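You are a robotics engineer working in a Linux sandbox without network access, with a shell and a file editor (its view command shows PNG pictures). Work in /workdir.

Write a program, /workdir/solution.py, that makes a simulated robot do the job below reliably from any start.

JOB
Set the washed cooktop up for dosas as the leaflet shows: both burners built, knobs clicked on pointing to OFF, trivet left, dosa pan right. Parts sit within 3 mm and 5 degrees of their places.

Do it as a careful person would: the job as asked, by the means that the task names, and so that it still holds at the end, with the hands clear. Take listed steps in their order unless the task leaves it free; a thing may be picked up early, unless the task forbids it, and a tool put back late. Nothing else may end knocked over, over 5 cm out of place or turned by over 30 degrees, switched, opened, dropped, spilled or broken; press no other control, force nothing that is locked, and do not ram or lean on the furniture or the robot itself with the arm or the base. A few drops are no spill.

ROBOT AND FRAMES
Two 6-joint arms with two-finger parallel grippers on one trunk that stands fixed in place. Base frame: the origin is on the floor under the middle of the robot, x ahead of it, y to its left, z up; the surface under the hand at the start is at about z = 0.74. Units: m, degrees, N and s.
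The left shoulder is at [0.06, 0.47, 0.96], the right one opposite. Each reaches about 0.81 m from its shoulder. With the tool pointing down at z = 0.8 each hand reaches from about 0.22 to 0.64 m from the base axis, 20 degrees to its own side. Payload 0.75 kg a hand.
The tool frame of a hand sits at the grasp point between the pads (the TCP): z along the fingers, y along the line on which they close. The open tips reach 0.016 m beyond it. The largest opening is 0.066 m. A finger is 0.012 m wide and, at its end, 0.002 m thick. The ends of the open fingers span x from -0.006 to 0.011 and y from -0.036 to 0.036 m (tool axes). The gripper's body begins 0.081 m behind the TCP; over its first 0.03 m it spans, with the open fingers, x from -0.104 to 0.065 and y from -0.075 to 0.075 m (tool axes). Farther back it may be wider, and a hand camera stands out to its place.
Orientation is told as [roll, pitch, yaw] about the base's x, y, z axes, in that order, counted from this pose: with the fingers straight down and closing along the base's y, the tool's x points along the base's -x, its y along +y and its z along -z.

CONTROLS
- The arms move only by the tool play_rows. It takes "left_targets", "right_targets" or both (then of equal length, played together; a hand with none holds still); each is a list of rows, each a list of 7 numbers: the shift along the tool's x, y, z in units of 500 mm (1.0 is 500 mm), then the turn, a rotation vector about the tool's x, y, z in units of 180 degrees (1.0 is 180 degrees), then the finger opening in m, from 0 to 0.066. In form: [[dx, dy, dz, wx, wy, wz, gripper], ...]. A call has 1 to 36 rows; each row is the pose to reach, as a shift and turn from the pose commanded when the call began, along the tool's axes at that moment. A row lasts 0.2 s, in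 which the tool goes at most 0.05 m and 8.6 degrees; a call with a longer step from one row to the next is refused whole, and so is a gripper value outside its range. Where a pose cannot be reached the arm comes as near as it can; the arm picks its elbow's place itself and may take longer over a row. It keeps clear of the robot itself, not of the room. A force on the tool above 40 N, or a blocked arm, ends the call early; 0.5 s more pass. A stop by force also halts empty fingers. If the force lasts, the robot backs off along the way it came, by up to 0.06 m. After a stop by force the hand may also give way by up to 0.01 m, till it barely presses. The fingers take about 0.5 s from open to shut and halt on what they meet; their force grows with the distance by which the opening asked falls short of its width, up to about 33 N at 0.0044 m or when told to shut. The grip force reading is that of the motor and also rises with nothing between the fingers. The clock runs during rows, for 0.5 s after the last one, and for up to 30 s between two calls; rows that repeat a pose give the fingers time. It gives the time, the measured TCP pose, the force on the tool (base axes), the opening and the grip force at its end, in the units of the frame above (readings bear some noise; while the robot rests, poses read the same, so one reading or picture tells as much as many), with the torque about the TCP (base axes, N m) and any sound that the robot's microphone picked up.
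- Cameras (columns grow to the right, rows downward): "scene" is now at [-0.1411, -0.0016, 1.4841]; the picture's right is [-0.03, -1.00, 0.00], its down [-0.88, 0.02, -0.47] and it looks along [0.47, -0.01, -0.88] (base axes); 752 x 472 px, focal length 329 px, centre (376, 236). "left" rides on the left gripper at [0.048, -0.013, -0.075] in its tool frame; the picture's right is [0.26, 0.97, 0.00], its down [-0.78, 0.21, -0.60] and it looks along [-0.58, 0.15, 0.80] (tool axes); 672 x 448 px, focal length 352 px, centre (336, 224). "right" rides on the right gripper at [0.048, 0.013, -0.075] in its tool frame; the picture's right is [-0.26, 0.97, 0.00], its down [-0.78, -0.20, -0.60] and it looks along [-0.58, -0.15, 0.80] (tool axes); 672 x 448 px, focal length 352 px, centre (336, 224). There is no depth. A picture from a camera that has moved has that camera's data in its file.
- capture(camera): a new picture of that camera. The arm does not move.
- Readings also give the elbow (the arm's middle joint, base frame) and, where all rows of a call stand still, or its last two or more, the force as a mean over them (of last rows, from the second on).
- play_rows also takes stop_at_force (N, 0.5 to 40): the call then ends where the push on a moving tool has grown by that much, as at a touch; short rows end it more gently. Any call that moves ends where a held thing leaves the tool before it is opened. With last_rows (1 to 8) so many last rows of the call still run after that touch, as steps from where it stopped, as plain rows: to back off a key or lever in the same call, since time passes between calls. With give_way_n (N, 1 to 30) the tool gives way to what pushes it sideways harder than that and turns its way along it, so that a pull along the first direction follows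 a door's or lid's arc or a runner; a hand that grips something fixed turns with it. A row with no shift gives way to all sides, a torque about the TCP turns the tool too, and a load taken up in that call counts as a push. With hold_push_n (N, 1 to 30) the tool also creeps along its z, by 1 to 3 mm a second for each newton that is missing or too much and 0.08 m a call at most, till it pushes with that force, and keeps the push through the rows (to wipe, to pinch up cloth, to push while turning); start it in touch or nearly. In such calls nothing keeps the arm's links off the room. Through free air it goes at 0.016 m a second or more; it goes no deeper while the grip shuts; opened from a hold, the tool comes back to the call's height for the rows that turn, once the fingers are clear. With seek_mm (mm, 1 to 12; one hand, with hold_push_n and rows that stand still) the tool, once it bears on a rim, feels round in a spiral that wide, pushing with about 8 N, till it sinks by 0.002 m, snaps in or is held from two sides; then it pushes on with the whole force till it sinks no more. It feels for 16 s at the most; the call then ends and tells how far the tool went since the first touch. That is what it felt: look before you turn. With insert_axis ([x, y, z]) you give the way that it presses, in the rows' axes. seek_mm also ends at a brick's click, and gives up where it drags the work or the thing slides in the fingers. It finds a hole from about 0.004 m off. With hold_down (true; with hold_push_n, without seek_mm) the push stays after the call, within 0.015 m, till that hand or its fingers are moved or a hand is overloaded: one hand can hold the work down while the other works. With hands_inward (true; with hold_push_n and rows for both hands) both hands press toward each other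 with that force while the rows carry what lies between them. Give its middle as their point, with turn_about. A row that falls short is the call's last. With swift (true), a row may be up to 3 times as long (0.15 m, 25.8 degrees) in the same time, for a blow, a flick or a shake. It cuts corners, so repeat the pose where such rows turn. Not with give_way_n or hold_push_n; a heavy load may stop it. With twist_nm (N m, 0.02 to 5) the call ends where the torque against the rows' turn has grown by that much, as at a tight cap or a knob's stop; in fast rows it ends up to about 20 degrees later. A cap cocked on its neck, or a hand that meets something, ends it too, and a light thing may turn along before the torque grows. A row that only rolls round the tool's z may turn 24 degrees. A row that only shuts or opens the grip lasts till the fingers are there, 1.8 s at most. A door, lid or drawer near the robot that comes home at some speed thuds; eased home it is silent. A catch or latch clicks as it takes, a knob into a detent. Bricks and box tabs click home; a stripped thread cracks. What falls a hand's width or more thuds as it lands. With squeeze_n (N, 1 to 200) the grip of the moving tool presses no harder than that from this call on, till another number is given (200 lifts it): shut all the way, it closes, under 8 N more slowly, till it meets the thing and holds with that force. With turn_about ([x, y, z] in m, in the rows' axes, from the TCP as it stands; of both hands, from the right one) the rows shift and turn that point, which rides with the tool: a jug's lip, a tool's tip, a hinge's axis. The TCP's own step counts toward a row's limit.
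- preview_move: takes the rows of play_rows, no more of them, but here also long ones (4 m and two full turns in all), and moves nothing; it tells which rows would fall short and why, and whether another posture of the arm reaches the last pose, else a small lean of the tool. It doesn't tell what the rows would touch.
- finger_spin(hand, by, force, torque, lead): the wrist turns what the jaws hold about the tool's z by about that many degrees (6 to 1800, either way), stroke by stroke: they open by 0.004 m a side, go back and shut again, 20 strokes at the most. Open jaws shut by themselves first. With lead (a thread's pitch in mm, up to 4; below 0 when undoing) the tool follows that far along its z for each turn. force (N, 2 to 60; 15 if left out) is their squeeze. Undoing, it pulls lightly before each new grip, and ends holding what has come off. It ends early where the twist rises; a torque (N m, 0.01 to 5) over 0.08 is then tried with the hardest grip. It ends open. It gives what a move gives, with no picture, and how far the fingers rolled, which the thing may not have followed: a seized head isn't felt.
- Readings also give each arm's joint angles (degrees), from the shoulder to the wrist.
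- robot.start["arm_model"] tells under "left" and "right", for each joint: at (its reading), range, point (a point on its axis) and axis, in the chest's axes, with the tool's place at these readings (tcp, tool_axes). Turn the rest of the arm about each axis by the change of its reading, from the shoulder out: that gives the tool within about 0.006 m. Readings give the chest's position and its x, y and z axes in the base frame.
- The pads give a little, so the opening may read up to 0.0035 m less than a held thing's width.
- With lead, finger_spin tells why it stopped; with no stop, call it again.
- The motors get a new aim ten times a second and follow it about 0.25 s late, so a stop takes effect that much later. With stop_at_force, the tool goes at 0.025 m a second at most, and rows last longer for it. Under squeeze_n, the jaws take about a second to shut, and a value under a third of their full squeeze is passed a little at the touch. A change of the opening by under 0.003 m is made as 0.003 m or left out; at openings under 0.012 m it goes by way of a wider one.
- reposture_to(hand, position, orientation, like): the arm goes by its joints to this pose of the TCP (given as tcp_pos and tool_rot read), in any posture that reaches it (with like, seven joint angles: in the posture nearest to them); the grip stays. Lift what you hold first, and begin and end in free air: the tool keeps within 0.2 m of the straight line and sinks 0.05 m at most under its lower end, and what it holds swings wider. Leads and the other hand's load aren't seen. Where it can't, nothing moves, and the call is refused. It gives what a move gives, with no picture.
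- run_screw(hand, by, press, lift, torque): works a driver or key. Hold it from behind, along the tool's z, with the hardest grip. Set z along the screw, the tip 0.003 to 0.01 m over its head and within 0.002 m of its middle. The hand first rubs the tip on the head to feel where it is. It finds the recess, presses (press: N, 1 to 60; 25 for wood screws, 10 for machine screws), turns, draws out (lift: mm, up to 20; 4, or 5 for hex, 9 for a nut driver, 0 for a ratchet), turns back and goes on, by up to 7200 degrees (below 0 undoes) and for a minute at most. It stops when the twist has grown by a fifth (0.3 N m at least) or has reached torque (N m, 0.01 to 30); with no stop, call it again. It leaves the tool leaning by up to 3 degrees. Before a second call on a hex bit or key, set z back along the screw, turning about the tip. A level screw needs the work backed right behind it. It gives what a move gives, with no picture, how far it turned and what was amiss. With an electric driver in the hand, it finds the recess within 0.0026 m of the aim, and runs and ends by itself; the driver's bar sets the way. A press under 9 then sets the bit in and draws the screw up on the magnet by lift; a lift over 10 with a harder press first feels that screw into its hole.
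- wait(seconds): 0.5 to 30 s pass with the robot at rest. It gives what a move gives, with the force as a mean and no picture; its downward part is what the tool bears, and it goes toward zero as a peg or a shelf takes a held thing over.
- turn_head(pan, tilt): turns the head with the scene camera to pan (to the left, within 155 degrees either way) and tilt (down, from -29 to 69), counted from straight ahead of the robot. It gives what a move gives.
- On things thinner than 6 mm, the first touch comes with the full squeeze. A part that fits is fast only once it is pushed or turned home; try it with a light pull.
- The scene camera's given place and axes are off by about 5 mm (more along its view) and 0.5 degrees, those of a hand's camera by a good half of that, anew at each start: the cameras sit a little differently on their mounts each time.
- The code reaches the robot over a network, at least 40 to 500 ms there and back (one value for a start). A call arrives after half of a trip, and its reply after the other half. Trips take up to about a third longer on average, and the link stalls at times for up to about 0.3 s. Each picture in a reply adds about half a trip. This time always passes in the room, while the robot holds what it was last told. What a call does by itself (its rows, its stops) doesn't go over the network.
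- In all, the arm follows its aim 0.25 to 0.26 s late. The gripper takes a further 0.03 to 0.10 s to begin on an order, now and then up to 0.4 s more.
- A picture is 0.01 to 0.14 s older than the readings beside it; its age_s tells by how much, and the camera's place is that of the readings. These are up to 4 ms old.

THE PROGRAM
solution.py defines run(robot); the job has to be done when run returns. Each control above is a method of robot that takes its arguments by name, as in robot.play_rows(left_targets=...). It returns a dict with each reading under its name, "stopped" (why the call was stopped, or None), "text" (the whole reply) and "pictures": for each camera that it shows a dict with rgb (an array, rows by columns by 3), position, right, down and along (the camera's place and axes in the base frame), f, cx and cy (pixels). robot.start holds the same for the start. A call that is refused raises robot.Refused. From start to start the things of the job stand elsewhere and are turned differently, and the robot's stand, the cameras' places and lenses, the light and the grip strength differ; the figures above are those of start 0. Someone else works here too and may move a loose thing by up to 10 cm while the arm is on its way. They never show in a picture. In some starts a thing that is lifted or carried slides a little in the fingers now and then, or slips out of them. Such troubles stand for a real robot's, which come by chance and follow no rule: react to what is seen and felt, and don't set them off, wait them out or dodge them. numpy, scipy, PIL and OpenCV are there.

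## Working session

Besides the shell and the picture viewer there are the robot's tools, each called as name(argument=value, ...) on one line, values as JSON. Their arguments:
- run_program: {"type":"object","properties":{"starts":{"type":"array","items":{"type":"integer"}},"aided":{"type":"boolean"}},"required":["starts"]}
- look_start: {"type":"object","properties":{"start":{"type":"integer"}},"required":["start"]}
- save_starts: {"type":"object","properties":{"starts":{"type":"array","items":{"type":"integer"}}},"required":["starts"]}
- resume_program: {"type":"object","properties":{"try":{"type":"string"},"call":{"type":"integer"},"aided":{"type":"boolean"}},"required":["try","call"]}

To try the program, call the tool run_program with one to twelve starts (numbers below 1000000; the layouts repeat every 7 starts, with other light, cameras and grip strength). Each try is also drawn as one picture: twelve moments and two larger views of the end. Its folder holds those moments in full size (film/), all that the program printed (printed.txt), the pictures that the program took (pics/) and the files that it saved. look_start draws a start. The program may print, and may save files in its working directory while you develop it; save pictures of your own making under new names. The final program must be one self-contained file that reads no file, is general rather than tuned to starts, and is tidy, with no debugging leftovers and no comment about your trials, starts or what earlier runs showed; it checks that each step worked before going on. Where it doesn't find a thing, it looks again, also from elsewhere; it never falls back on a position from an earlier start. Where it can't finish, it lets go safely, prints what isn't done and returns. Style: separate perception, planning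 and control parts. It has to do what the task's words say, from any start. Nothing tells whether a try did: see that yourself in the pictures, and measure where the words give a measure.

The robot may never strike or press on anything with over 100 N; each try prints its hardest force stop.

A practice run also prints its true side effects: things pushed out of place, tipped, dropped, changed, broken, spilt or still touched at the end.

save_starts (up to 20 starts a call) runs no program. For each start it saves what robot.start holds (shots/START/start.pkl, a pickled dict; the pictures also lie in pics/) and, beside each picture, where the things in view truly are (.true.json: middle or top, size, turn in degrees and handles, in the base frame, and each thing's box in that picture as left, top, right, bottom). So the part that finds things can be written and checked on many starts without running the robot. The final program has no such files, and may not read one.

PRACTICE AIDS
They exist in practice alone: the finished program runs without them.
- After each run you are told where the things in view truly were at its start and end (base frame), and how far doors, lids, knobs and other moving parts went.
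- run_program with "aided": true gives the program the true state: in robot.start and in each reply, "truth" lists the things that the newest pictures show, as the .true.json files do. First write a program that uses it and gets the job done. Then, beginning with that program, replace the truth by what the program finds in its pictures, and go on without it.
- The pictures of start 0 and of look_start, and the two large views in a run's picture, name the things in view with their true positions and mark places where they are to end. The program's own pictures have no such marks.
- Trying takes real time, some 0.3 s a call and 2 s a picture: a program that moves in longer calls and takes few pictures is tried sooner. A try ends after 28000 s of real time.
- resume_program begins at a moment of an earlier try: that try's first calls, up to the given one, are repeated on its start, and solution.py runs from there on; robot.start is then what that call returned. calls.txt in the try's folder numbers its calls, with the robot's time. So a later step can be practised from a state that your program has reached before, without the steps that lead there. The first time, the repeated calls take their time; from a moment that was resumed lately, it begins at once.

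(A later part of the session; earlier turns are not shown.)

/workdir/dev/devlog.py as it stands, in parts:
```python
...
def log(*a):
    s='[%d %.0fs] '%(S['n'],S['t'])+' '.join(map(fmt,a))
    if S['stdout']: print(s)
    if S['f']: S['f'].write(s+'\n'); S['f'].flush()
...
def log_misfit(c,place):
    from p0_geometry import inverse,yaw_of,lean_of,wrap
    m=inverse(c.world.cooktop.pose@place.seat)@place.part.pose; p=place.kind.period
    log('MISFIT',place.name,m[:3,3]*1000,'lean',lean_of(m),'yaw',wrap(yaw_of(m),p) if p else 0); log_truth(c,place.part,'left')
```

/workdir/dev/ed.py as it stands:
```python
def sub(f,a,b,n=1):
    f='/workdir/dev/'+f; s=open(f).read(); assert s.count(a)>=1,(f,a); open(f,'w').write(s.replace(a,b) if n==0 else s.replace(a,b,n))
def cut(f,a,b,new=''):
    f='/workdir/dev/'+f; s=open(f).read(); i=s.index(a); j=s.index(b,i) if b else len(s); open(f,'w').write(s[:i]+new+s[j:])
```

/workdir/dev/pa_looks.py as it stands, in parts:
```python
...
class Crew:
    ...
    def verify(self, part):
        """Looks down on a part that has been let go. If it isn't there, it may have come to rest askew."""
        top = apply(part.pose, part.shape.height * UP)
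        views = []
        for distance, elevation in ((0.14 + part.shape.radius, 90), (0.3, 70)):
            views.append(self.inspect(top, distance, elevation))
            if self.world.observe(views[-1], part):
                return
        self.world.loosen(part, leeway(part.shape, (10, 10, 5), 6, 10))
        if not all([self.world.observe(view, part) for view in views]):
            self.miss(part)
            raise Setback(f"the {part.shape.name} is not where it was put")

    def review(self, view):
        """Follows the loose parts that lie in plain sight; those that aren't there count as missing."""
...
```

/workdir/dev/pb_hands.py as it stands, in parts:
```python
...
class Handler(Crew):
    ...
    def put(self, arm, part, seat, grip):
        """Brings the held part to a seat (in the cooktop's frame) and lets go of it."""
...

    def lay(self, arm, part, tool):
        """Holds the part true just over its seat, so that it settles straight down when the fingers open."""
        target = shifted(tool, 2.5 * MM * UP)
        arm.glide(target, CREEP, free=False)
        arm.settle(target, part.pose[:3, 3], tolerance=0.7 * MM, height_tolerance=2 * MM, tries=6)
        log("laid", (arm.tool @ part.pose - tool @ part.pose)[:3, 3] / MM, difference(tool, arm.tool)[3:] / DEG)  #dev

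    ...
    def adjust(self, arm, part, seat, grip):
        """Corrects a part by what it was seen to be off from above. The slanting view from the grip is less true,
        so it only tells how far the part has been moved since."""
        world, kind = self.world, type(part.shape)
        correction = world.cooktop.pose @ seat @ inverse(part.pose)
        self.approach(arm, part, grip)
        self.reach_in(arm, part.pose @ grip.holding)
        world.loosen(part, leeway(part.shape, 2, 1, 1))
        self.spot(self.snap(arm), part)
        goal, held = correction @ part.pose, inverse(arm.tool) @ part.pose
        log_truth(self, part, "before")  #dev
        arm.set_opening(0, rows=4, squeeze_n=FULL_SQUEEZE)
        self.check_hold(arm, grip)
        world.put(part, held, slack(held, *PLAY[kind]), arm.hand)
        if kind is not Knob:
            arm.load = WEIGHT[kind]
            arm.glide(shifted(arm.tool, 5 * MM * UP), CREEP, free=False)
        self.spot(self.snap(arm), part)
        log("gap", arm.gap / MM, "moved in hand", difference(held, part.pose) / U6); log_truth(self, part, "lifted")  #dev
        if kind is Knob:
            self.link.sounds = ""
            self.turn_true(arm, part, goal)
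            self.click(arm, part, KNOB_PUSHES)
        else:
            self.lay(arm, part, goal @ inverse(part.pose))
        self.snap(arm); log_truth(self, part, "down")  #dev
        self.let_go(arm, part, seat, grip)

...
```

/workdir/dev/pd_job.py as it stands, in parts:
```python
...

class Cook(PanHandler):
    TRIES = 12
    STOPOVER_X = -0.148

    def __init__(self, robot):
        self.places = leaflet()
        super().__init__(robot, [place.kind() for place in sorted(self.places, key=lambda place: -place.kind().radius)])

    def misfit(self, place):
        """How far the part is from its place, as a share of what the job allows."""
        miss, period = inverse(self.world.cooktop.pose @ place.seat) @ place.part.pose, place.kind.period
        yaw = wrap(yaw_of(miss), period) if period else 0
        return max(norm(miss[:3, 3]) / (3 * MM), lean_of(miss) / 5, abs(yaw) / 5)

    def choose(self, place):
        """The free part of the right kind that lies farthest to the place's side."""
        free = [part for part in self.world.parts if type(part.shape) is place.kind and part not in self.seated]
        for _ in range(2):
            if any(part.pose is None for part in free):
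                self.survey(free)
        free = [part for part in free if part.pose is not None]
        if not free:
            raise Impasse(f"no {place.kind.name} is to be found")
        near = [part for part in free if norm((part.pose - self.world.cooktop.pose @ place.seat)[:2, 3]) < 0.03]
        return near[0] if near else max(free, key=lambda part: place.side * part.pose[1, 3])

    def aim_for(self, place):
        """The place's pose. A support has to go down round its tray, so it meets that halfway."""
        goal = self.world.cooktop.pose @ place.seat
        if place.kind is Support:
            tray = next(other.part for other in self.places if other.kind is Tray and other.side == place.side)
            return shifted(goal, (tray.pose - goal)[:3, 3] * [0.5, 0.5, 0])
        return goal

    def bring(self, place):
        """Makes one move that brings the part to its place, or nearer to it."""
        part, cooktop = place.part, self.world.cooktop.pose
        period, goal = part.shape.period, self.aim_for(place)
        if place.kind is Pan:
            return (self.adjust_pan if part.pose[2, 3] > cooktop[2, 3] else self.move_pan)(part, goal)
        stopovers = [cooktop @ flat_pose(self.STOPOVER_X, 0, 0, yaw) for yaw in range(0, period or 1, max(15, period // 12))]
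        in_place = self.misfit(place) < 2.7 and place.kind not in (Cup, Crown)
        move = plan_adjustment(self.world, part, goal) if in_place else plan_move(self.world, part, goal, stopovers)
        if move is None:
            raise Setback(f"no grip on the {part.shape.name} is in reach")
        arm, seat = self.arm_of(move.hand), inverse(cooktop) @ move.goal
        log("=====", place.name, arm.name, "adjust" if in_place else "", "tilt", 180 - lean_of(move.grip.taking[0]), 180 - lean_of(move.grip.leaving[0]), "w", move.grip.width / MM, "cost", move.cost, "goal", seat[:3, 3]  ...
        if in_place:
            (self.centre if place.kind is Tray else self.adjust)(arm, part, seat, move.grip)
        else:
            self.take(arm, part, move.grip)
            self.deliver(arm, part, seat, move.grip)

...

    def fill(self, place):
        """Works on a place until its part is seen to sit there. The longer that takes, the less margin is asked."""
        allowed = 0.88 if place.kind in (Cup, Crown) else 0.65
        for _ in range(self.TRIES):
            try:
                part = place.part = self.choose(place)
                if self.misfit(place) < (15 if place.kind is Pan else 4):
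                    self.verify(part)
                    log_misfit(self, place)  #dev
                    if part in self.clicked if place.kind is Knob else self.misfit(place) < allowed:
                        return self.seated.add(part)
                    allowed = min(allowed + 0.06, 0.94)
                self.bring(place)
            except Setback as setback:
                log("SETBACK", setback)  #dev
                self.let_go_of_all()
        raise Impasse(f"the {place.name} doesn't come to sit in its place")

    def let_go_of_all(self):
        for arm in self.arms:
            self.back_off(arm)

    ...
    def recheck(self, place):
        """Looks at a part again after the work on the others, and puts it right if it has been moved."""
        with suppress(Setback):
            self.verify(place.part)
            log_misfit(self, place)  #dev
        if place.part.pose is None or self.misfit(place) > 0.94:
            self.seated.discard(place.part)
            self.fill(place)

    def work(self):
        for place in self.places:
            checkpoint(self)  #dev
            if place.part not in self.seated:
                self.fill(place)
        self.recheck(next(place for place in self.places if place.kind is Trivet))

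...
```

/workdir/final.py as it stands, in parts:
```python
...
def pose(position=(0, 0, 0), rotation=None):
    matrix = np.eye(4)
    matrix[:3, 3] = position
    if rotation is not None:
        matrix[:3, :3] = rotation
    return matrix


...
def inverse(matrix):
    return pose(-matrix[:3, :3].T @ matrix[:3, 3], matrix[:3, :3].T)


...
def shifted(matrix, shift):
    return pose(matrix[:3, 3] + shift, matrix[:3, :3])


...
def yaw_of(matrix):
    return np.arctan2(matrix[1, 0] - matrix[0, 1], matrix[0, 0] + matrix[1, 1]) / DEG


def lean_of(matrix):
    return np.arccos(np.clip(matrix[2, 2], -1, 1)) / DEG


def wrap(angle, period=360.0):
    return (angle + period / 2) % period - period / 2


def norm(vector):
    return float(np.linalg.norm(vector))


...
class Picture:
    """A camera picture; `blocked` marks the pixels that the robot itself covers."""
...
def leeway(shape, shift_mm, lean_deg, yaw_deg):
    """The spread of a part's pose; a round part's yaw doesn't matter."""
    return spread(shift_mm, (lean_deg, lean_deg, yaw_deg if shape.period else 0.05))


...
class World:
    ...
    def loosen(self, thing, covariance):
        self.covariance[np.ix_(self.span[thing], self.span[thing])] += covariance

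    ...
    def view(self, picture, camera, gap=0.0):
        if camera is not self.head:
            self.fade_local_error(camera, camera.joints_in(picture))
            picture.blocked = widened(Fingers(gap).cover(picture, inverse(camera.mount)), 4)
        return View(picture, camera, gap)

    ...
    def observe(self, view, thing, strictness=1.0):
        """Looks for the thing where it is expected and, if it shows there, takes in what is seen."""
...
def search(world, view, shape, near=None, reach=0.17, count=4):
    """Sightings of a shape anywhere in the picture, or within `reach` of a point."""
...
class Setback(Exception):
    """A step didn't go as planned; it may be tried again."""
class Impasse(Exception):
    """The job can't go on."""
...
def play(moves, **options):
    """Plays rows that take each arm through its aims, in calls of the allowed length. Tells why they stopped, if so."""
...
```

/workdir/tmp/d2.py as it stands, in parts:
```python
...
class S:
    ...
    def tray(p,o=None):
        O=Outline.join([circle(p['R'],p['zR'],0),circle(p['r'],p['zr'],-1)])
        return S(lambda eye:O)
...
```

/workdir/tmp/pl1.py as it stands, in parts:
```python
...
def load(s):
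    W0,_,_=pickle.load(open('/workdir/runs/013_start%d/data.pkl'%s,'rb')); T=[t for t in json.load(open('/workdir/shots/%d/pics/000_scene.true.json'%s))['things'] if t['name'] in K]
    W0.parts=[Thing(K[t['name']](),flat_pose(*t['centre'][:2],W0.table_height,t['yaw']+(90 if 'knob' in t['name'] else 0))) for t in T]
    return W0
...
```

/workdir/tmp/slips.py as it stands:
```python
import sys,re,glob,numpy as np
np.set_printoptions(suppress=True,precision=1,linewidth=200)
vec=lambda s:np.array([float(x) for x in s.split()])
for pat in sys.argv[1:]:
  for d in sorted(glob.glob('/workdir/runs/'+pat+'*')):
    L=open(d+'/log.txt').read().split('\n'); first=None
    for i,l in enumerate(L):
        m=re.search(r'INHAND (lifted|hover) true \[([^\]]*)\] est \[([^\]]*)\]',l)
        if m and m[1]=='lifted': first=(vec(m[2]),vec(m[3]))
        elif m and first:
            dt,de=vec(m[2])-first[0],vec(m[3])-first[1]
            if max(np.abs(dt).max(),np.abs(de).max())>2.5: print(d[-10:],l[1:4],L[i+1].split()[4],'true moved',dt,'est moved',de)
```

```bash
cd /workdir; cat > tmp/traycheck.py <<'E'
import sys,glob,pickle; sys.path.insert(0,'dev')
from pd_job import *
import devlog
for d in sorted(glob.glob('runs/063*')):
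    L=pickle.load(open(d+'/log.pkl','rb')); st=int(d.split('start')[1])%7
    cx,cy=(.635,0) if st in (2,4) else (.585,-.05)
    for f in sorted(glob.glob(d+'/state_*.pkl')):
        n,c=pickle.load(open(f,'rb'))
        done=[p for p in c.places if p.part in c.seated]
        if not done or done[-1].kind not in (Support,Trivet) or L[n-1][0]!='capture': continue
        place=done[-1]; name,k,r=L[n-1]; arm=[a for a in c.arms if a.name==k['camera']]
        if not arm: continue
        arm=arm[0]; view=c.world.view(Picture(r['pictures'][arm.name]),arm.hand,arm.gap)
        tp=[p for p in c.places if p.kind is Tray and p.side==place.side][0]; tray=tp.part
        before=(inverse(c.world.cooktop.pose@tp.seat)@tray.pose)[:3,3]/MM
        c.world.loosen(tray,leeway(tray.shape,(2,2,0.1),0.1,0)); fit=c.world.observe(view,tray)
        T=[np.array(t['centre'])[:2]-(cx,cy+.135*place.side) for t in r['truth'] if 'tray' in t['name']]
        print(d[-7:],place.name,'before',before.round(1),'now',((tray.pose-c.world.cooktop.pose@tp.seat)[:3,3]/MM).round(1),'true',min(T,key=norm)/MM if T else None,fit and (round(fit.support,2),round(fit.length)))
E
python3 tmp/traycheck.py
```

```text
start14 right pan support before [-0.9 -1.   0.2] now [-0.7 -1.4  0.7] true [-1. -1.] (0.62, 248)
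start14 left pan support before [ 0.9 -2.   0.3] now [ 2.1 -2.5  1. ] true [ 2. -3.] (0.67, 260)
start14 left trivet before [ 0.9 -2.   0.3] now [ 3.7 -2.4  0.2] true [ 2. -3.] (0.65, 115)
start14 left trivet before [ 0.9 -2.   0.2] now [ 0.9 -2.   0.2] true [ 2. -3.] None
start15 right pan support before [ 1.4 -0.2  0.2] now [ 1.5 -0.5  0.8] true [1. 0.] (0.64, 228)
start15 left pan support before [ 0.8 -0.7  0.3] now [ 1.1 -0.5  0.9] true [1. 0.] (0.68, 228)
start15 left trivet before [ 0.8 -0.7  0.3] now [ 2.6 -0.4  0.3] true [1. 0.] (0.71, 88)
start15 left trivet before [ 0.8 -0.7  0.3] now [ 0.8 -0.7  0.3] true [1. 0.] None
start16 right pan support before [-1.2 -1.4  0.1] now [-0.8 -1.3  0.7] true [-1. -1.] (0.63, 219)
start16 left pan support before [ 1.5 -1.3  0.9] now [ 3.2 -0.5  1. ] true [ 3. -1.] (0.6, 239)
start16 left trivet before [ 1.5 -1.3  0.9] now [ 4.9 -1.1  0.8] true [ 3. -1.] (0.74, 120)
start16 left trivet before [ 1.5 -1.4  0.9] now [ 1.5 -1.4  0.9] true [ 3. -1.] None
start17 right pan support before [0.5 0.6 0.7] now [0.5 0.5 1.2] true [0. 0.] (0.68, 228)
start17 left pan support before [-0.2  0.4  0.9] now [0.  0.5 1.2] true [0. 1.] (0.62, 253)
start17 left trivet before [-0.2  0.4  0.9] now [-0.6  1.4  0.9] true [0. 1.] (0.61, 101)
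start17 left trivet before [-0.2  0.4  0.9] now [-0.2  0.4  0.9] true [0. 1.] None
start18 right pan support before [0.7 0.3 0.2] now [1.1 0.3 0.7] true [1. 0.] (0.57, 219)
start18 left pan support before [-0.4 -0.9  0.9] now [-0.3 -0.6  1.3] true [ 0. -1.] (0.67, 220)
start18 left trivet before [-0.4 -0.9  0.9] now [-0.7 -0.2  0.7] true [ 0. -1.] (0.62, 91)
start18 left trivet before [-0.4 -0.9  0.9] now [-0.4 -0.9  0.9] true [ 0. -1.] None
start19 right pan support before [0.1 0.9 0.7] now [0.1 1.3 1. ] true [0. 1.] (0.64, 233)
start19 left pan support before [0.5 0.2 0.3] now [0.7 0.4 0.7] true [0. 0.] (0.68, 226)
start19 left trivet before [0.5 0.2 0.3] now [2.2 0.3 0.4] true [0. 0.] (0.65, 85)
start19 left trivet before [0.5 0.2 0.3] now [0.5 0.2 0.3] true [0. 0.] None
```

```bash
cd /workdir; cat > tmp/vbias.py <<'E'
import re,sys,glob,numpy as np
np.set_printoptions(suppress=True,linewidth=220,precision=2,sign=' ')
R={}; YAW={'pan support':45,'trivet':-90,'dosa pan':-65}
for run in sys.argv[1:]:
  for d in sorted(glob.glob('/workdir/runs/'+run+'*')):
    st=int(d.split('start')[1])%7; cx,cy=(635,0) if st in (2,4) else (585,-50); cur=None
    for l in open(d+'/log.txt'):
        m=re.search(r'MISFIT (left|right) (.*?) \[(.*?)\] lean (\S+) yaw (\S+)',l)
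        if m: cur=m
        t=re.search(r'TRUTH left \w+ \[(.*?)\].*dyaw (\S+)',l)
        if t and cur:
            a=np.radians(YAW.get(cur[2],0)); e=np.array(cur[3].split(),float); e=np.array([[np.cos(a),-np.sin(a)],[np.sin(a),np.cos(a)]])@e[:2]
            g=np.array([cx-(165.7 if cur[2]=='knob' else 0),cy+(135 if cur[1]=='left' else -135)])
            R.setdefault((cur[2],cur[1]),[]).append(np.r_[e-(np.array(t[1].split(),float)[:2]-g),float(t[2])]); cur=None
for k in R: a=np.array(R[k]); print(k,len(a),'est-true x,y,yaw',a.mean(0),'sd',a.std(0),'max',np.hypot(*a[:,:2].T).max().round(1))
E
python3 tmp/vbias.py 063 059 061 062
```

```text
('burner cup', 'left') 10 est-true x,y,yaw [-0.1  -0.07  0.  ] sd [ 0.27  0.37  0.  ] max 0.7
('burner cup', 'right') 10 est-true x,y,yaw [-0.18 -0.14  0.  ] sd [ 0.28  0.4   0.  ] max 0.9
('drip tray', 'left') 21 est-true x,y,yaw [ 0.22  0.12  0.  ] sd [ 0.31  0.37  0.  ] max 0.9
('drip tray', 'right') 18 est-true x,y,yaw [ 0.11  0.14  0.  ] sd [ 0.3   0.32  0.  ] max 0.8
('burner crown', 'left') 10 est-true x,y,yaw [ 0.41 -0.1   0.  ] sd [ 0.3   0.19  0.  ] max 1.2
('burner crown', 'right') 10 est-true x,y,yaw [ 0.45  0.1   0.  ] sd [ 0.51  0.31  0.  ] max 1.0
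('knob', 'left') 11 est-true x,y,yaw [-0.13 -0.26  0.09] sd [ 0.24  0.24  0.4 ] max 0.6
('knob', 'right') 20 est-true x,y,yaw [-0.27  0.08  0.17] sd [ 0.18  0.4   0.58] max 0.6
('pan support', 'right') 12 est-true x,y,yaw [ 0.18  0.13 -0.19] sd [ 0.34  0.33  0.31] max 0.9
('pan support', 'left') 16 est-true x,y,yaw [ 0.11 -0.03 -0.03] sd [ 0.39  0.31  0.37] max 1.0
('trivet', 'left') 22 est-true x,y,yaw [-0.1  -0.05 -0.  ] sd [ 0.36  0.33  0.24] max 0.8
('dosa pan', 'right') 13 est-true x,y,yaw [ 0.24 -0.04 -0.14] sd [ 0.18  0.25  0.31] max 0.7
```

```bash
cd /workdir/dev; python3 - <<'E'
from ed import *
cut('pd_job.py','    def misfit(','    def choose(','''    def below(self, place, kind):
        return next(other for other in self.places if other.kind is kind and other.side == place.side)

    def misfit(self, place):
        """How far the part is from its place, as a share of what the job allows. Heights are seen less well."""
        miss, period = inverse(self.world.cooktop.pose @ place.seat) @ place.part.pose, place.kind.period
        yaw = wrap(yaw_of(miss), period) if period else 0
        distance = math.hypot(*miss[:2, 3], max(abs(miss[2, 3]) - 0.5 * MM, 0))
        return max(distance / (3 * MM), lean_of(miss) / 5, abs(yaw) / 5)

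''')
cut('pd_job.py','    def aim_for(','    def bring(','''    def aim_for(self, place):
        """The place's pose. A support goes down close round its tray: it gives way a little to a tray that is
        nearly in the middle, and pushes back one that isn't."""
        goal = self.world.cooktop.pose @ place.seat
        if place.kind is Support:
            off = (self.below(place, Tray).part.pose - goal)[:3, 3] * [1, 1, 0]
            return shifted(goal, (0.3 if norm(off) < 1.9 * MM else -0.3) * off)
        return goal

''')
cut('pd_job.py','    def fill(','    def let_go_of_all','''    def sits(self, place, allowed):
        """Looks whether the part is in its place, and a support's tray still is."""
        view = self.verify(place.part)
        log_misfit(self, place)  #dev
        if place.kind is Knob:
            return place.part in self.clicked
        if place.kind is Support:
            tray = self.below(place, Tray)
            self.world.loosen(tray.part, leeway(tray.kind, (2, 2, 0), 0, 0))
            self.world.observe(view, tray.part)
            log_misfit(self, tray)  #dev
            return max(self.misfit(place), self.misfit(tray)) < allowed
        return self.misfit(place) < allowed

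    def accept(self, place):
        """Cups and crowns serve as landmarks from now on; their sockets leave them little play."""
        self.seated.add(place.part)
        if place.kind in (Cup, Crown):
            seat = self.world.cooktop.pose @ place.seat
            where = shifted(seat, (place.part.pose - seat)[:3, 3] * [0.5, 0.5, 0])
            self.world.put(place.part, where, leeway(place.kind, (0.35, 0.35, 0.05), 0.05, 0))

    def fill(self, place):
        """Works on a place until its part is seen to sit there. The longer that takes, the less margin is asked."""
        allowed = AIMED_MISFIT[place.kind]
        for _ in range(self.TRIES):
            try:
                place.part = self.choose(place)
                if self.misfit(place) < (15 if place.kind is Pan else 4):
                    if self.sits(place, allowed):
                        return self.accept(place)
                    allowed = min(allowed + 0.05, 0.92)
                self.bring(place)
            except Setback as setback:
                log("SETBACK", setback)  #dev
                self.let_go_of_all()
        raise Impasse(f"the {place.name} doesn't come to sit in its place")

''')
sub('pd_job.py','''class Cook(PanHandler):''','''# Shares of what the job allows. Parts that others are put on may still be nudged, so they need more margin.
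AIMED_MISFIT = {Cup: 0.85, Tray: 0.52, Crown: 0.85, Knob: 0.85, Support: 0.7, Trivet: 0.78, Pan: 0.8}


class Cook(PanHandler):''')
sub('pd_job.py','self.misfit(place) > 0.94','self.misfit(place) > 0.92')
sub('pd_job.py','self.recheck(next(place for place in self.places if place.kind is Trivet))','self.recheck(next(place for place in self.places if place.kind is Trivet))')
sub('pa_looks.py','''            if self.world.observe(views[-1], part):
                return
''','''            if self.world.observe(views[-1], part):
                return views[-1]
''')
sub('pa_looks.py','''            raise Setback(f"the {part.shape.name} is not where it was put")
''','''            raise Setback(f"the {part.shape.name} is not where it was put")
        return views[0]
''')
sub('pb_hands.py','''    def lay(self, arm, part, tool):
        """Holds the part true just over its seat, so that it settles straight down when the fingers open."""
        target = shifted(tool, 2.5 * MM * UP)
''','''    def lay(self, arm, part, tool, height=2.5 * MM):
        """Holds the part true just over its seat, so that it settles straight down when the fingers open."""
        target = shifted(tool, height * UP)
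''')
sub('pb_hands.py','self.lay(arm, part, goal @ inverse(part.pose))','self.lay(arm, part, goal @ inverse(part.pose), 1.5 * MM)')
E
cd ..; python3 tmp/slips.py 063 | tail -20; grep -h "in hand" runs/063*/log.txt | awk '{print}' | sed 's/\] \[.*/]/' | awk -F'[][]' '{split($4,a," "); m=0; for(i=1;i<=3;i++){v=a[i]<0?-a[i]:a[i]; if(v>m)m=v}; if(m>3.2) print}' | head -20
```

```text
63_start14 140 Tray true moved [ 2.3  2.  -1.3] est moved [-2.8 -0.5 -2.5]
63_start15 198 Crown true moved [-1.8  3.  -1.7] est moved [ 0.2 -0.  -0.3]
63_start15 293 Support true moved [ 0.7 -3.   0.8] est moved [ 0.  -0.  -0.2]
63_start15 336 Support true moved [-5.   2.   2.1] est moved [ 0.1 -0.1 -0. ]
63_start16 284 Support true moved [-0.4 -3.1  0.9] est moved [-0.2  0.1  0.4]
63_start18 278 Support true moved [-0.8  3.3  0.7] est moved [-0.5 -0.1  0.8]
63_start18 357 Trivet true moved [-3.   0.5  1.6] est moved [ 0.2  0.1 -0.8]
[40 131s] gap 56.4 in hand [ 1.84 -0.45  3.99 -0.5   0.06 -0.05]
[44 148s] gap 56.4 in hand [ 1.69 -0.32  4.19 -0.42  0.08 -0.05]
[138 394s] gap 41.9 in hand [ 4.59 -2.55  0.7   0.75  1.52 -3.  ]
[257 675s] gap 53.5 in hand [-1.43 -2.25  4.5   0.88  0.58 -0.07]
[259 683s] gap 53.5 in hand [-1.48 -2.25  4.16  1.15  0.83 -0.04]
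[276 722s] gap 53.8 in hand [-0.34 -1.2   3.24 -0.09  0.25  0.53]
[135 383s] gap 42.2 in hand [-0.71 -1.68  3.37 -0.1   0.4   0.51]
[137 391s] gap 42.2 in hand [-0.55 -2.07  3.51 -0.09  0.36  0.6 ]
[40 126s] gap 56.4 in hand [ 3.42 -0.06  3.21 -0.28 -0.73  0.32]
[42 133s] gap 56.4 in hand [ 2.64  0.27  3.37  0.12 -0.36  0.32]
[296 728s] gap 53.6 in hand [ 2.03 -0.29  3.46 -0.36  0.36  0.62]
```

run_program(starts=[20,21,22,23,24,25,26,27], aided=true)

```text
start 20: the program ran to its end; ended at 1328 s after 462 calls; force stops 0; side effects: none; picture: runs/064_start20/film.png
truly, at the start (base frame, m): burner cup middle [0.317, 0.074, 0.776], turned -100.0 degrees; washed drip tray middle [0.285, 0.223, 0.747], turned -89.0 degrees; brass burner crown middle [0.335, -0.155, 0.748], turned -97.0 degrees; washed pan support middle [0.674, 0.35, 0.755], turned -76.0 degrees; burner cup middle [0.337, -0.024, 0.776], turned -91.0 degrees; washed drip tray middle [0.31, -0.475, 0.747], turned -91.0 degrees; brass burner crown middle [0.25, -0.068, 0.748], turned -85.0 degrees; washed pan support middle [0.378, 0.457, 0.755], turned -51.0 degrees; washed trivet middle [0.244, -0.286, 0.745], turned -89.0 degrees; washed dosa pan middle [0.652, -0.515, 0.753], turned 23.0 degrees; cooktop knob middle [0.232, 0.055, 0.756], turned -71.0 degrees; cooktop knob middle [0.241, -0.171, 0.756], turned -179.0 degrees
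truly, at the end (base frame, m): burner cup middle [0.585, 0.085, 0.8], turned -141.0 degrees; washed drip tray middle [0.585, 0.085, 0.83], turned -58.0 degrees; washed pan support middle [0.586, -0.185, 0.85], turned -45.0 degrees; washed drip tray middle [0.585, -0.185, 0.83], turned -170.0 degrees; brass burner crown middle [0.584, 0.085, 0.838], turned 35.0 degrees; washed pan support middle [0.586, 0.084, 0.85], turned 135.0 degrees; washed trivet middle [0.586, 0.084, 0.866], turned -90.0 degrees; washed dosa pan middle [0.586, -0.186, 0.879], turned 115.0 degrees; cooktop knob middle [0.419, 0.085, 0.853], turned -90.0 degrees; cooktop knob middle [0.419, -0.185, 0.853], turned -90.0 degrees
The cooktop is set up for dosas.

start 21: the program ran to its end; ended at 1259 s after 436 calls; force stops 0; side effects: none; picture: runs/064_start21/film.png
truly, at the start (base frame, m): burner cup middle [0.351, 0.064, 0.777], turned -77.0 degrees; washed drip tray middle [0.29, 0.222, 0.747], turned -92.0 degrees; brass burner crown middle [0.352, -0.121, 0.748], turned -120.0 degrees; washed pan support middle [0.586, 0.337, 0.755], turned -59.0 degrees; burner cup middle [0.34, -0.023, 0.776], turned -108.0 degrees; washed drip tray middle [0.32, -0.55, 0.747], turned -99.0 degrees; brass burner crown middle [0.257, -0.075, 0.748], turned -92.0 degrees; washed pan support middle [0.412, 0.473, 0.755], turned -39.0 degrees; washed trivet middle [0.291, -0.299, 0.745], turned -61.0 degrees; washed dosa pan middle [0.672, -0.513, 0.753], turned 2.0 degrees; cooktop knob middle [0.249, 0.061, 0.756], turned -30.0 degrees; cooktop knob middle [0.232, -0.158, 0.756], turned -165.0 degrees
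truly, at the end (base frame, m): burner cup middle [0.585, 0.084, 0.8], turned -129.0 degrees; washed drip tray middle [0.586, 0.084, 0.83], turned 46.0 degrees; brass burner crown middle [0.585, -0.186, 0.838], turned -109.0 degrees; washed pan support middle [0.586, 0.337, 0.755], turned -59.0 degrees; burner cup middle [0.585, -0.185, 0.8], turned -56.0 degrees; washed drip tray middle [0.587, -0.187, 0.83], turned 107.0 degrees; brass burner crown middle [0.585, 0.085, 0.838], turned -22.0 degrees; washed pan support middle [0.412, 0.473, 0.755], turned -39.0 degrees; washed trivet middle [0.291, -0.299, 0.745], turned -61.0 degrees; washed dosa pan middle [0.672, -0.513, 0.753], turned 2.0 degrees; cooktop knob middle [0.406, 0.069, 0.859], turned -86.0 degrees; cooktop knob middle [0.232, -0.158, 0.756], turned -165.0 degrees
Stopped: the left knob doesn't come to sit in its place
Not in place: left knob, right knob, right pan support, left pan support, left trivet, right dosa pan

start 22: the program ran to its end; ended at 1262 s after 475 calls; force stops 0; side effects: none; picture: runs/064_start22/film.png
truly, at the start (base frame, m): burner cup middle [0.344, 0.085, 0.776], turned -83.0 degrees; washed drip tray middle [0.288, 0.223, 0.747], turned -90.0 degrees; brass burner crown middle [0.353, -0.101, 0.748], turned -107.0 degrees; washed pan support middle [0.608, 0.325, 0.755], turned -50.0 degrees; burner cup middle [0.347, -0.003, 0.776], turned -85.0 degrees; washed drip tray middle [0.308, -0.495, 0.747], turned -98.0 degrees; brass burner crown middle [0.241, -0.068, 0.748], turned -107.0 degrees; washed pan support middle [0.329, 0.466, 0.755], turned -42.0 degrees; washed trivet middle [0.339, -0.311, 0.745], turned -91.0 degrees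; washed dosa pan middle [0.62, -0.458, 0.753], turned -3.0 degrees; cooktop knob middle [0.235, 0.076, 0.756], turned -50.0 degrees; cooktop knob middle [0.351, -0.191, 0.756], turned -138.0 degrees
truly, at the end (base frame, m): burner cup middle [0.585, 0.085, 0.8], turned -124.0 degrees; washed drip tray middle [0.586, 0.085, 0.83], turned -70.0 degrees; washed pan support middle [0.585, -0.185, 0.85], turned 45.0 degrees; washed drip tray middle [0.586, -0.184, 0.83], turned 77.0 degrees; brass burner crown middle [0.586, 0.085, 0.838], turned 11.0 degrees; washed pan support middle [0.586, 0.085, 0.85], turned 135.0 degrees; washed trivet middle [0.586, 0.083, 0.866], turned -90.0 degrees; washed dosa pan middle [0.586, -0.184, 0.879], turned -65.0 degrees; cooktop knob middle [0.419, 0.085, 0.853], turned -90.0 degrees; cooktop knob middle [0.419, -0.185, 0.853], turned -89.0 degrees
The cooktop is set up for dosas.

start 23: the program ran to its end; ended at 1273 s after 532 calls; force stops 0; side effects: none; picture: runs/064_start23/film.png
truly, at the start (base frame, m): burner cup middle [0.385, 0.119, 0.776], turned -100.0 degrees; washed drip tray middle [0.328, 0.26, 0.747], turned -88.0 degrees; brass burner crown middle [0.384, -0.092, 0.748], turned -91.0 degrees; washed pan support middle [0.646, 0.378, 0.755], turned -80.0 degrees; burner cup middle [0.39, 0.034, 0.776], turned -87.0 degrees; washed drip tray middle [0.327, -0.429, 0.747], turned -85.0 degrees; brass burner crown middle [0.261, -0.017, 0.748], turned -84.0 degrees; washed pan support middle [0.396, 0.511, 0.755], turned -36.0 degrees; washed trivet middle [0.314, -0.242, 0.745], turned -110.0 degrees; washed dosa pan middle [0.645, -0.43, 0.753], turned -12.0 degrees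; cooktop knob middle [0.3, 0.107, 0.756], turned -21.0 degrees; cooktop knob middle [0.289, -0.121, 0.756], turned -160.0 degrees
truly, at the end (base frame, m): burner cup middle [0.635, 0.135, 0.8], turned -130.0 degrees; washed drip tray middle [0.636, 0.135, 0.83], turned 60.0 degrees; washed pan support middle [0.636, -0.135, 0.85], turned -135.0 degrees; washed drip tray middle [0.636, -0.136, 0.83], turned -34.0 degrees; brass burner crown middle [0.635, 0.135, 0.838], turned 22.0 degrees; washed pan support middle [0.637, 0.134, 0.85], turned 136.0 degrees; washed trivet middle [0.637, 0.135, 0.866], turned -89.0 degrees; washed dosa pan middle [0.637, -0.136, 0.879], turned -65.0 degrees; cooktop knob middle [0.469, 0.135, 0.853], turned -91.0 degrees; cooktop knob middle [0.469, -0.135, 0.853], turned -90.0 degrees
The cooktop is set up for dosas.

start 24: the program ran to its end; ended at 1611 s after 612 calls; force stops 0; side effects: none; picture: runs/064_start24/film.png
truly, at the start (base frame, m): burner cup middle [0.321, 0.06, 0.776], turned -89.0 degrees; washed drip tray middle [0.28, 0.222, 0.747], turned -91.0 degrees; brass burner crown middle [0.354, -0.118, 0.748], turned -124.0 degrees; washed pan support middle [0.704, 0.391, 0.755], turned -58.0 degrees; burner cup middle [0.351, -0.016, 0.777], turned -91.0 degrees; washed drip tray middle [0.287, -0.525, 0.747], turned -97.0 degrees; brass burner crown middle [0.229, -0.074, 0.748], turned -80.0 degrees; washed pan support middle [0.37, 0.474, 0.755], turned -35.0 degrees; washed trivet middle [0.28, -0.293, 0.745], turned -90.0 degrees; washed dosa pan middle [0.615, -0.484, 0.753], turned -17.0 degrees; cooktop knob middle [0.237, 0.041, 0.756], turned -27.0 degrees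; cooktop knob middle [0.232, -0.176, 0.756], turned -172.0 degrees
truly, at the end (base frame, m): burner cup middle [0.585, 0.085, 0.8], turned -109.0 degrees; washed drip tray middle [0.586, 0.085, 0.83], turned 27.0 degrees; washed pan support middle [0.586, -0.185, 0.85], turned -45.0 degrees; washed drip tray middle [0.586, -0.185, 0.83], turned -69.0 degrees; brass burner crown middle [0.586, 0.085, 0.838], turned 33.0 degrees; washed pan support middle [0.585, 0.085, 0.85], turned 135.0 degrees; washed trivet middle [0.586, 0.083, 0.866], turned -90.0 degrees; washed dosa pan middle [0.586, -0.186, 0.879], turned -65.0 degrees; cooktop knob middle [0.419, 0.085, 0.853], turned -90.0 degrees; cooktop knob middle [0.419, -0.185, 0.853], turned -90.0 degrees
The cooktop is set up for dosas.

start 25: the program ran to its end; ended at 1117 s after 459 calls; force stops 0; side effects: none; picture: runs/064_start25/film.png
truly, at the start (base frame, m): burner cup middle [0.372, 0.129, 0.776], turned -101.0 degrees; washed drip tray middle [0.322, 0.268, 0.747], turned -90.0 degrees; brass burner crown middle [0.375, -0.067, 0.748], turned -125.0 degrees; washed pan support middle [0.702, 0.396, 0.755], turned -62.0 degrees; burner cup middle [0.375, 0.034, 0.776], turned -85.0 degrees; washed drip tray middle [0.336, -0.459, 0.747], turned -90.0 degrees; brass burner crown middle [0.288, -0.023, 0.748], turned -95.0 degrees; washed pan support middle [0.4, 0.527, 0.755], turned -42.0 degrees; washed trivet middle [0.293, -0.246, 0.745], turned -95.0 degrees; washed dosa pan middle [0.648, -0.463, 0.753], turned 7.0 degrees; cooktop knob middle [0.291, 0.063, 0.756], turned -36.0 degrees; cooktop knob middle [0.272, -0.107, 0.756], turned -175.0 degrees
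truly, at the end (base frame, m): burner cup middle [0.635, 0.135, 0.8], turned -132.0 degrees; washed drip tray middle [0.635, 0.133, 0.83], turned 57.0 degrees; washed pan support middle [0.636, -0.134, 0.85], turned -135.0 degrees; washed drip tray middle [0.636, -0.136, 0.83], turned -21.0 degrees; brass burner crown middle [0.635, 0.135, 0.838], turned -39.0 degrees; washed pan support middle [0.633, 0.134, 0.85], turned 135.0 degrees; washed trivet middle [0.636, 0.135, 0.866], turned -88.0 degrees; washed dosa pan middle [0.635, -0.134, 0.879], turned -65.0 degrees; cooktop knob middle [0.469, 0.135, 0.853], turned -90.0 degrees; cooktop knob middle [0.469, -0.135, 0.853], turned -90.0 degrees
The cooktop is set up for dosas.

start 26: the program ran to its end; ended at 1533 s after 613 calls; force stops 0; side effects: none; picture: runs/064_start26/film.png
truly, at the start (base frame, m): burner cup middle [0.348, 0.085, 0.776], turned -108.0 degrees; washed drip tray middle [0.288, 0.23, 0.747], turned -90.0 degrees; brass burner crown middle [0.341, -0.128, 0.748], turned -126.0 degrees; washed pan support middle [0.613, 0.321, 0.755], turned -93.0 degrees; burner cup middle [0.327, -0.003, 0.776], turned -108.0 degrees; washed drip tray middle [0.299, -0.509, 0.747], turned -105.0 degrees; brass burner crown middle [0.226, -0.068, 0.748], turned -88.0 degrees; washed pan support middle [0.345, 0.455, 0.755], turned -40.0 degrees; washed trivet middle [0.281, -0.291, 0.745], turned -87.0 degrees; washed dosa pan middle [0.624, -0.47, 0.753], turned -6.0 degrees; cooktop knob middle [0.219, 0.051, 0.756], turned -21.0 degrees; cooktop knob middle [0.247, -0.145, 0.756], turned 176.0 degrees
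truly, at the end (base frame, m): burner cup middle [0.585, 0.085, 0.8], turned -50.0 degrees; washed drip tray middle [0.586, 0.085, 0.83], turned -59.0 degrees; washed pan support middle [0.587, -0.185, 0.85], turned -45.0 degrees; washed drip tray middle [0.587, -0.184, 0.83], turned -69.0 degrees; brass burner crown middle [0.586, 0.084, 0.838], turned 25.0 degrees; washed pan support middle [0.587, 0.084, 0.85], turned 135.0 degrees; washed trivet middle [0.586, 0.083, 0.866], turned -90.0 degrees; washed dosa pan middle [0.586, -0.184, 0.879], turned -65.0 degrees; cooktop knob middle [0.419, 0.085, 0.853], turned -89.0 degrees; cooktop knob middle [0.419, -0.185, 0.853], turned -91.0 degrees
The cooktop is set up for dosas.

start 27: the program ran to its end; ended at 1264 s after 523 calls; force stops 0; side effects: none; picture: runs/064_start27/film.png
truly, at the start (base frame, m): burner cup middle [0.317, 0.074, 0.776], turned -100.0 degrees; washed drip tray middle [0.285, 0.223, 0.747], turned -89.0 degrees; brass burner crown middle [0.335, -0.155, 0.748], turned -97.0 degrees; washed pan support middle [0.674, 0.35, 0.755], turned -76.0 degrees; burner cup middle [0.337, -0.024, 0.776], turned -91.0 degrees; washed drip tray middle [0.31, -0.475, 0.747], turned -91.0 degrees; brass burner crown middle [0.25, -0.068, 0.748], turned -85.0 degrees; washed pan support middle [0.378, 0.457, 0.755], turned -51.0 degrees; washed trivet middle [0.244, -0.286, 0.745], turned -89.0 degrees; washed dosa pan middle [0.652, -0.515, 0.753], turned 23.0 degrees; cooktop knob middle [0.232, 0.055, 0.756], turned -71.0 degrees; cooktop knob middle [0.241, -0.171, 0.756], turned -179.0 degrees
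truly, at the end (base frame, m): burner cup middle [0.585, 0.085, 0.8], turned -141.0 degrees; washed drip tray middle [0.586, 0.085, 0.83], turned -58.0 degrees; washed pan support middle [0.585, -0.186, 0.852], turned -45.0 degrees; washed drip tray middle [0.584, -0.183, 0.83], turned -61.0 degrees; brass burner crown middle [0.585, 0.085, 0.838], turned 35.0 degrees; washed pan support middle [0.586, 0.084, 0.85], turned 135.0 degrees; washed trivet middle [0.586, 0.086, 0.866], turned -90.0 degrees; washed dosa pan middle [0.587, -0.185, 0.88], turned 115.0 degrees; cooktop knob middle [0.419, 0.085, 0.853], turned -90.0 degrees; cooktop knob middle [0.419, -0.185, 0.853], turned -91.0 degrees
The cooktop is set up for dosas.
```

```bash
cd /workdir; cat > dev/ls_ <<'E'
#!/bin/bash
# ls_ RUN : setbacks and repeats per try
for d in /workdir/runs/$1*; do echo "== $(basename $d): $(grep -c '=====' $d/log.txt) moves: $(grep -h MISFIT $d/log.txt | awk '{k=$4" "$5" "$6; sub(/\[.*/,"",k); n[k]++; if(!(k in o)){o[k]=++i; nm[i]=k}} END{for(j=1;j<=i;j++) if(n[nm[j]]>1+(nm[j]~/trivet|tray/)) printf "%s x%d; ",nm[j],n[nm[j]]; print ""}' | sed 's/drip //g; s/pan sup/sup/g')"; grep -h "SETBACK\|MISSING\|STOP\|WIDER\|REFUSED\|thud\|Error" $d/log.txt | cut -c1-${3:-120} | head -${2:-8}; done
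E
chmod +x dev/ls_; dev/ls_ 064; python3 tmp/bias.py 064 | grep "support\|trivet"
```

```text
== 064_start20: 14 moves: right tray x3; right support x2; 
[390 1105s] MISSING dosa pan [ 342.74 -525.15  740.5 ]
[390 1105s] SETBACK the dosa pan is not where it was
== 064_start21: 23 moves: left tray x5; 
[284 733s] SETBACK in put the knob doesn't go onto its spindle 12.3
[296 769s] SETBACK in put the knob doesn't go onto its spindle 12.3
[309 803s] SETBACK in put the knob doesn't go onto its spindle 12.3
[311 806s] SETBACK the knob doesn't go onto its place
[312 809s] MISSING knob [422.3   72.62 853.78]
[325 854s] MISSING knob [424.6   71.12 835.99]
[325 854s] SETBACK the knob is not where it was
[336 895s] MISSING knob [424.67  71.07 835.79]
== 064_start22: 17 moves: left tray x4; right knob  x2; left support x2; 
[122 358s] MISSING drip tray [ 303.93 -497.66  741.39]
[122 358s] SETBACK the drip tray is not where it was
== 064_start23: 17 moves: left tray x3; right tray x5; right support x2; right dosa pan x2; 
[129 344s] SETBACK in put the hand is blocked 42.9
== 064_start24: 22 moves: left tray x5; right tray x4; right knob  x2; left support x3; left trivet  x3; right dosa pan x2; 
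[229 648s] MISSING knob [234.57  40.83 741.03]
[229 648s] SETBACK the knob is not where it was
== 064_start25: 16 moves: left tray x4; left support x2; 
[41 122s] WIDER burner cup 0
[286 693s] SETBACK the hand is blocked
== 064_start26: 24 moves: left tray x3; right tray x8; right support x2; left trivet  x3; 
[37 126s] MISSING burner cup [350.61  85.34 741.92]
[37 126s] SETBACK the burner cup is not where it was
[56 179s] WIDER burner cup 0
[247 647s] STOP play_rows stopped in row 8 (left hand): the held thing left the tool; the commanded pose is now the meas
[248 648s] SETBACK stopped in row 8 (left hand): the held thing left the tool; the commanded pose is now the measured on
[248 648s] MISSING burner crown [230.43 -69.24 776.56]
[307 803s] STOP play_rows stopped in row 9 (right hand): the held thing left the tool; the commanded pose is now the mea
[308 804s] SETBACK stopped in row 9 (right hand): the held thing left the tool; the commanded pose is now the measured o
== 064_start27: 19 moves: right tray x7; right support x5; 
[42 136s] STOP play_rows stopped in row 9 (left hand): the held thing left the tool; the commanded pose is now the measu
[43 136s] SETBACK stopped in row 9 (left hand): the held thing left the tool; the commanded pose is now the measured one
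[43 136s] MISSING burner cup [316.58  73.44 780.63]
[215 564s] WIDER knob 0
('pan support', 'left', False) 7 tilt 26.0 | est bias along,aside,z [-1.6 -0.2 -1. ] sd [ 0.2  0.6  0.5] | release [ 0.1 -0.1] sd [ 0.2  0.3] | final [ 1.8 -0.1] sd [ 0.6  0.8]
('pan support', 'left', True) 4 tilt 28.0 | est bias along,aside,z [-1.1  0.2 -1. ] sd [ 0.4  0.6  0.3] | release [ 0.  0.] sd [ 0.  0.] | final [ 0.1 -0.2] sd [ 0.8  1. ]
('pan support', 'right', False) 7 tilt 9.0 | est bias along,aside,z [-1.  -0.5 -1.1] sd [ 0.9  1.2  2.2] | release [ 0.1  0.1] sd [ 0.6  0.2] | final [ 1.2  0.3] sd [ 0.9  1.3]
('pan support', 'right', True) 7 tilt 4.0 | est bias along,aside,z [-0.4  0.3 -1.7] sd [ 1.   0.5  1.7] | release [ 0.1 -0.1] sd [ 0.3  0.2] | final [-0.  -0.6] sd [ 1.3  0.3]
('trivet', 'left', False) 7 tilt 24.0 | est bias along,aside,z [-1.1  0.4 -0.5] sd [ 0.8  1.4  0.6] | release [ 0.2  0.2] sd [ 0.4  0.3] | final [ 1.4 -0.3] sd [ 0.8  1.4]
('trivet', 'left', True) 2 tilt 24.0 | est bias along,aside,z [-2.2  1.1 -1.4] sd [ 0.7  0.1  1. ] | release [ 0.  0.] sd [ 0.  0.] | final [ 2. -1.] sd [ 0.  0.]
```

```bash
cd /workdir; awk '/===== left knob/{on=1} on' runs/064_start21/log.txt | grep -v "short\|settle\|cooktop\|crown\|cup\|INHAND" | cut -c1-180 | head -50
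```

```text
[264 675s] ===== left knob left  tilt 0 0 w 12 cost 0.653 goal [-165.7  135.     4. ] 0
[267 686s]   fit left knob  OK sup 0.801 len 123 sur 1.94 [ 1.24 -0.63  0.9   0.17 -0.25  0.  ] sd [0.17 0.1  0.57 0.24 0.29 0.43]
[269 689s]   fit left knob  OK sup 0.795 len 140 sur 1.01 [ 0.35 -0.15 -0.39  0.05 -0.09  0.03] sd [0.12 0.06 0.26 0.14 0.2  0.22]
[269 689s] TRUTH before Knob [249.  61. 756.] z [740. 772.] yaw 60 tilt 0 | est-true [ 9.38 -1.45  2.22] dyaw 0.571 lean 0.318
[270 692s] at grip [ 1.3  -1.73  2.59  0.11  0.26 -0.12] dz -2.58
[271 694s] gap 12.3 32.9
[271 694s] aside [ 0.  0. 12.]
[273 697s]   fit left knob held OK sup 0.706 len 117 sur 2.15 [ 1.37  1.85 -0.82 -0.05  0.34 -0.32] sd [0.12 0.08 0.28 0.17 0.26 0.18]
[273 697s] gap 12.3 in hand [-0.11  0.    1.76 -0.16  0.6  -0.44] [-0.6, 1.0, -1.3]
[273 697s] TRUTH lifted Knob [249.  61. 795.] z [779. 811.] yaw 60 tilt 0 | est-true [8.66 0.83 1.2 ] dyaw 0.211 lean 0.269
[275 702s]   fit left knob held OK sup 0.699 len 118 sur 0.674 [ 0.05  0.1  -0.31  0.25 -0.3   0.16] sd [0.13 0.08 0.19 0.17 0.28 0.19]
[275 702s] gap 12.3 in hand [-0.06  0.1   1.45  0.09  0.3  -0.28] [4.2, -4.5, 0.0]
[277 705s]   fit left knob held OK sup 0.667 len 118 sur 0.513 [ 0.04  0.08 -0.02  0.16 -0.08  0.06] sd [0.17 0.08 0.19 0.17 0.26 0.17]
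[277 705s] TRUTH hover Knob [417.  81. 871.] z [854. 887.] yaw 0 tilt 1 | est-true [11.47  1.23  1.8 ] dyaw 0.0698 lean 0.22
[282 716s] thread [ 0.47 -1.39 12.23] 0.213 [-2.1, 1.6, 11.4]
[284 733s] thread [ 9.17 -2.15 11.22] -0.0803 [6.8, -7.4, -0.3]
[284 733s] SETBACK in put the knob doesn't go onto its spindle 12.3
[288 739s]   fit left knob held OK sup 0.768 len 112 sur 2.36 [-1.09  0.63  2.2   0.79  6.24 -0.61] sd [0.1  0.05 0.24 0.13 0.58 0.19]
[288 739s] gap 12.3 in hand [-1.11  0.8   3.63  1.04  6.45 -0.82] [0.3, -0.6, -3.2]
[290 742s]   fit left knob held OK sup 0.68 len 111 sur 0.6 [-0.03 -0.02 -0.07 -0.05  0.32 -0.05] sd [0.11 0.07 0.23 0.15 0.53 0.17]
[290 742s] TRUTH hover Knob [419.  79. 872.] z [854. 891.] yaw 1 tilt 5 | est-true [11.    1.74  3.61] dyaw -1.12 lean 0.637
[294 751s] thread [ 1.62 -1.69 13.8 ] 0.103 [-2.3, 2.8, 9.2]
[296 769s] thread [ 8.63 -1.36 12.84] -0.851 [-0.7, 1.0, -3.5]
[296 769s] SETBACK in put the knob doesn't go onto its spindle 12.3
[300 774s]   fit left knob held OK sup 0.81 len 103 sur 1.23 [-1.85  0.01  0.94 -0.04  3.93  0.42] sd [0.1  0.06 0.28 0.14 0.61 0.19]
[300 774s] gap 12.3 in hand [-2.87  0.79  4.73  1.01 10.69 -0.41] [1.0, -3.4, -0.3]
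[302 777s]   fit left knob held OK sup 0.686 len 103 sur 0.158 [-0.    0.01  0.05 -0.02  0.06  0.01] sd [0.15 0.08 0.25 0.15 0.6  0.17]
[302 777s] TRUTH hover Knob [417.  84. 871.] z [853. 888.] yaw 1 tilt 3 | est-true [11.54  0.36  3.64] dyaw -0.808 lean 0.204
[307 787s] thread [ 1.29 -1.41 14.03] -0.115 [-1.1, 0.0, 12.7]
[309 803s] thread [-9.07 -8.44 13.62] -0.514 [-2.6, 2.1, -1.9]
[309 803s] SETBACK in put the knob doesn't go onto its spindle 12.3
[311 806s] SETBACK the knob doesn't go onto its place
[312 809s] MISSING knob [422.3   72.62 853.78]
[317 824s]   sighting knob [420.46  73.64 835.82] 0.816 1.05
[317 824s]   sighting knob [531.09  62.21 835.82] 0.643 0.854
[317 824s]   sighting knob [626.61 114.6  835.82] 0.539 0.527
[319 828s]   sighting knob [420.33  73.4  835.81] 0.815 1.07
[319 828s]   sighting knob [529.93  66.72 835.81] 0.648 0.848
[319 828s]   sighting knob [533.43 286.6  742.11] 0.571 0.82
[321 838s]   sighting knob [420.92  69.37 835.82] 0.847 0.934
[321 838s]   sighting knob [529.06  96.25 835.82] 0.588 0.762
[321 838s]   sighting knob [575.95 124.88 835.82] 0.573 0.748
[323 845s]   sighting knob [423.45  70.76 835.82] 0.766 1.59
[323 845s]   sighting knob [ 303.54 -246.25  742.12] 0.567 0.971
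[323 845s]   sighting knob [ 234.45 -301.31  742.12] 0.451 0.818
[323 845s]   fit scene knob  OK sup 0.723 len 33 sur 0.203 [ 1.16  0.29  0.18 -0.01 -0.01  0.25] sd [1.63 0.57 1.61 0.4  0.41 3.02]
[323 845s] found knob [424.6   71.12 835.99] 4.2 1.59
[323 845s] ===== left knob left  tilt 0 0 w 12 cost 0.669 goal [-165.7  135.     4. ] 0
[325 854s]   fit left knob  BAD sup 0.203 len 123 sur 0.828 [ 1.15  0.39 -0.47  0.13 -0.06 -0.15] sd [0.3  0.15 0.87 0.38 0.41 1.6 ]
[325 854s]   fit left knob  BAD sup 0.326 len 121 sur 0.788 [-6.39 -1.67  0.07  0.02  0.25 -1.66] sd [0.26 0.18 1.09 0.47 1.02 0.78]
```

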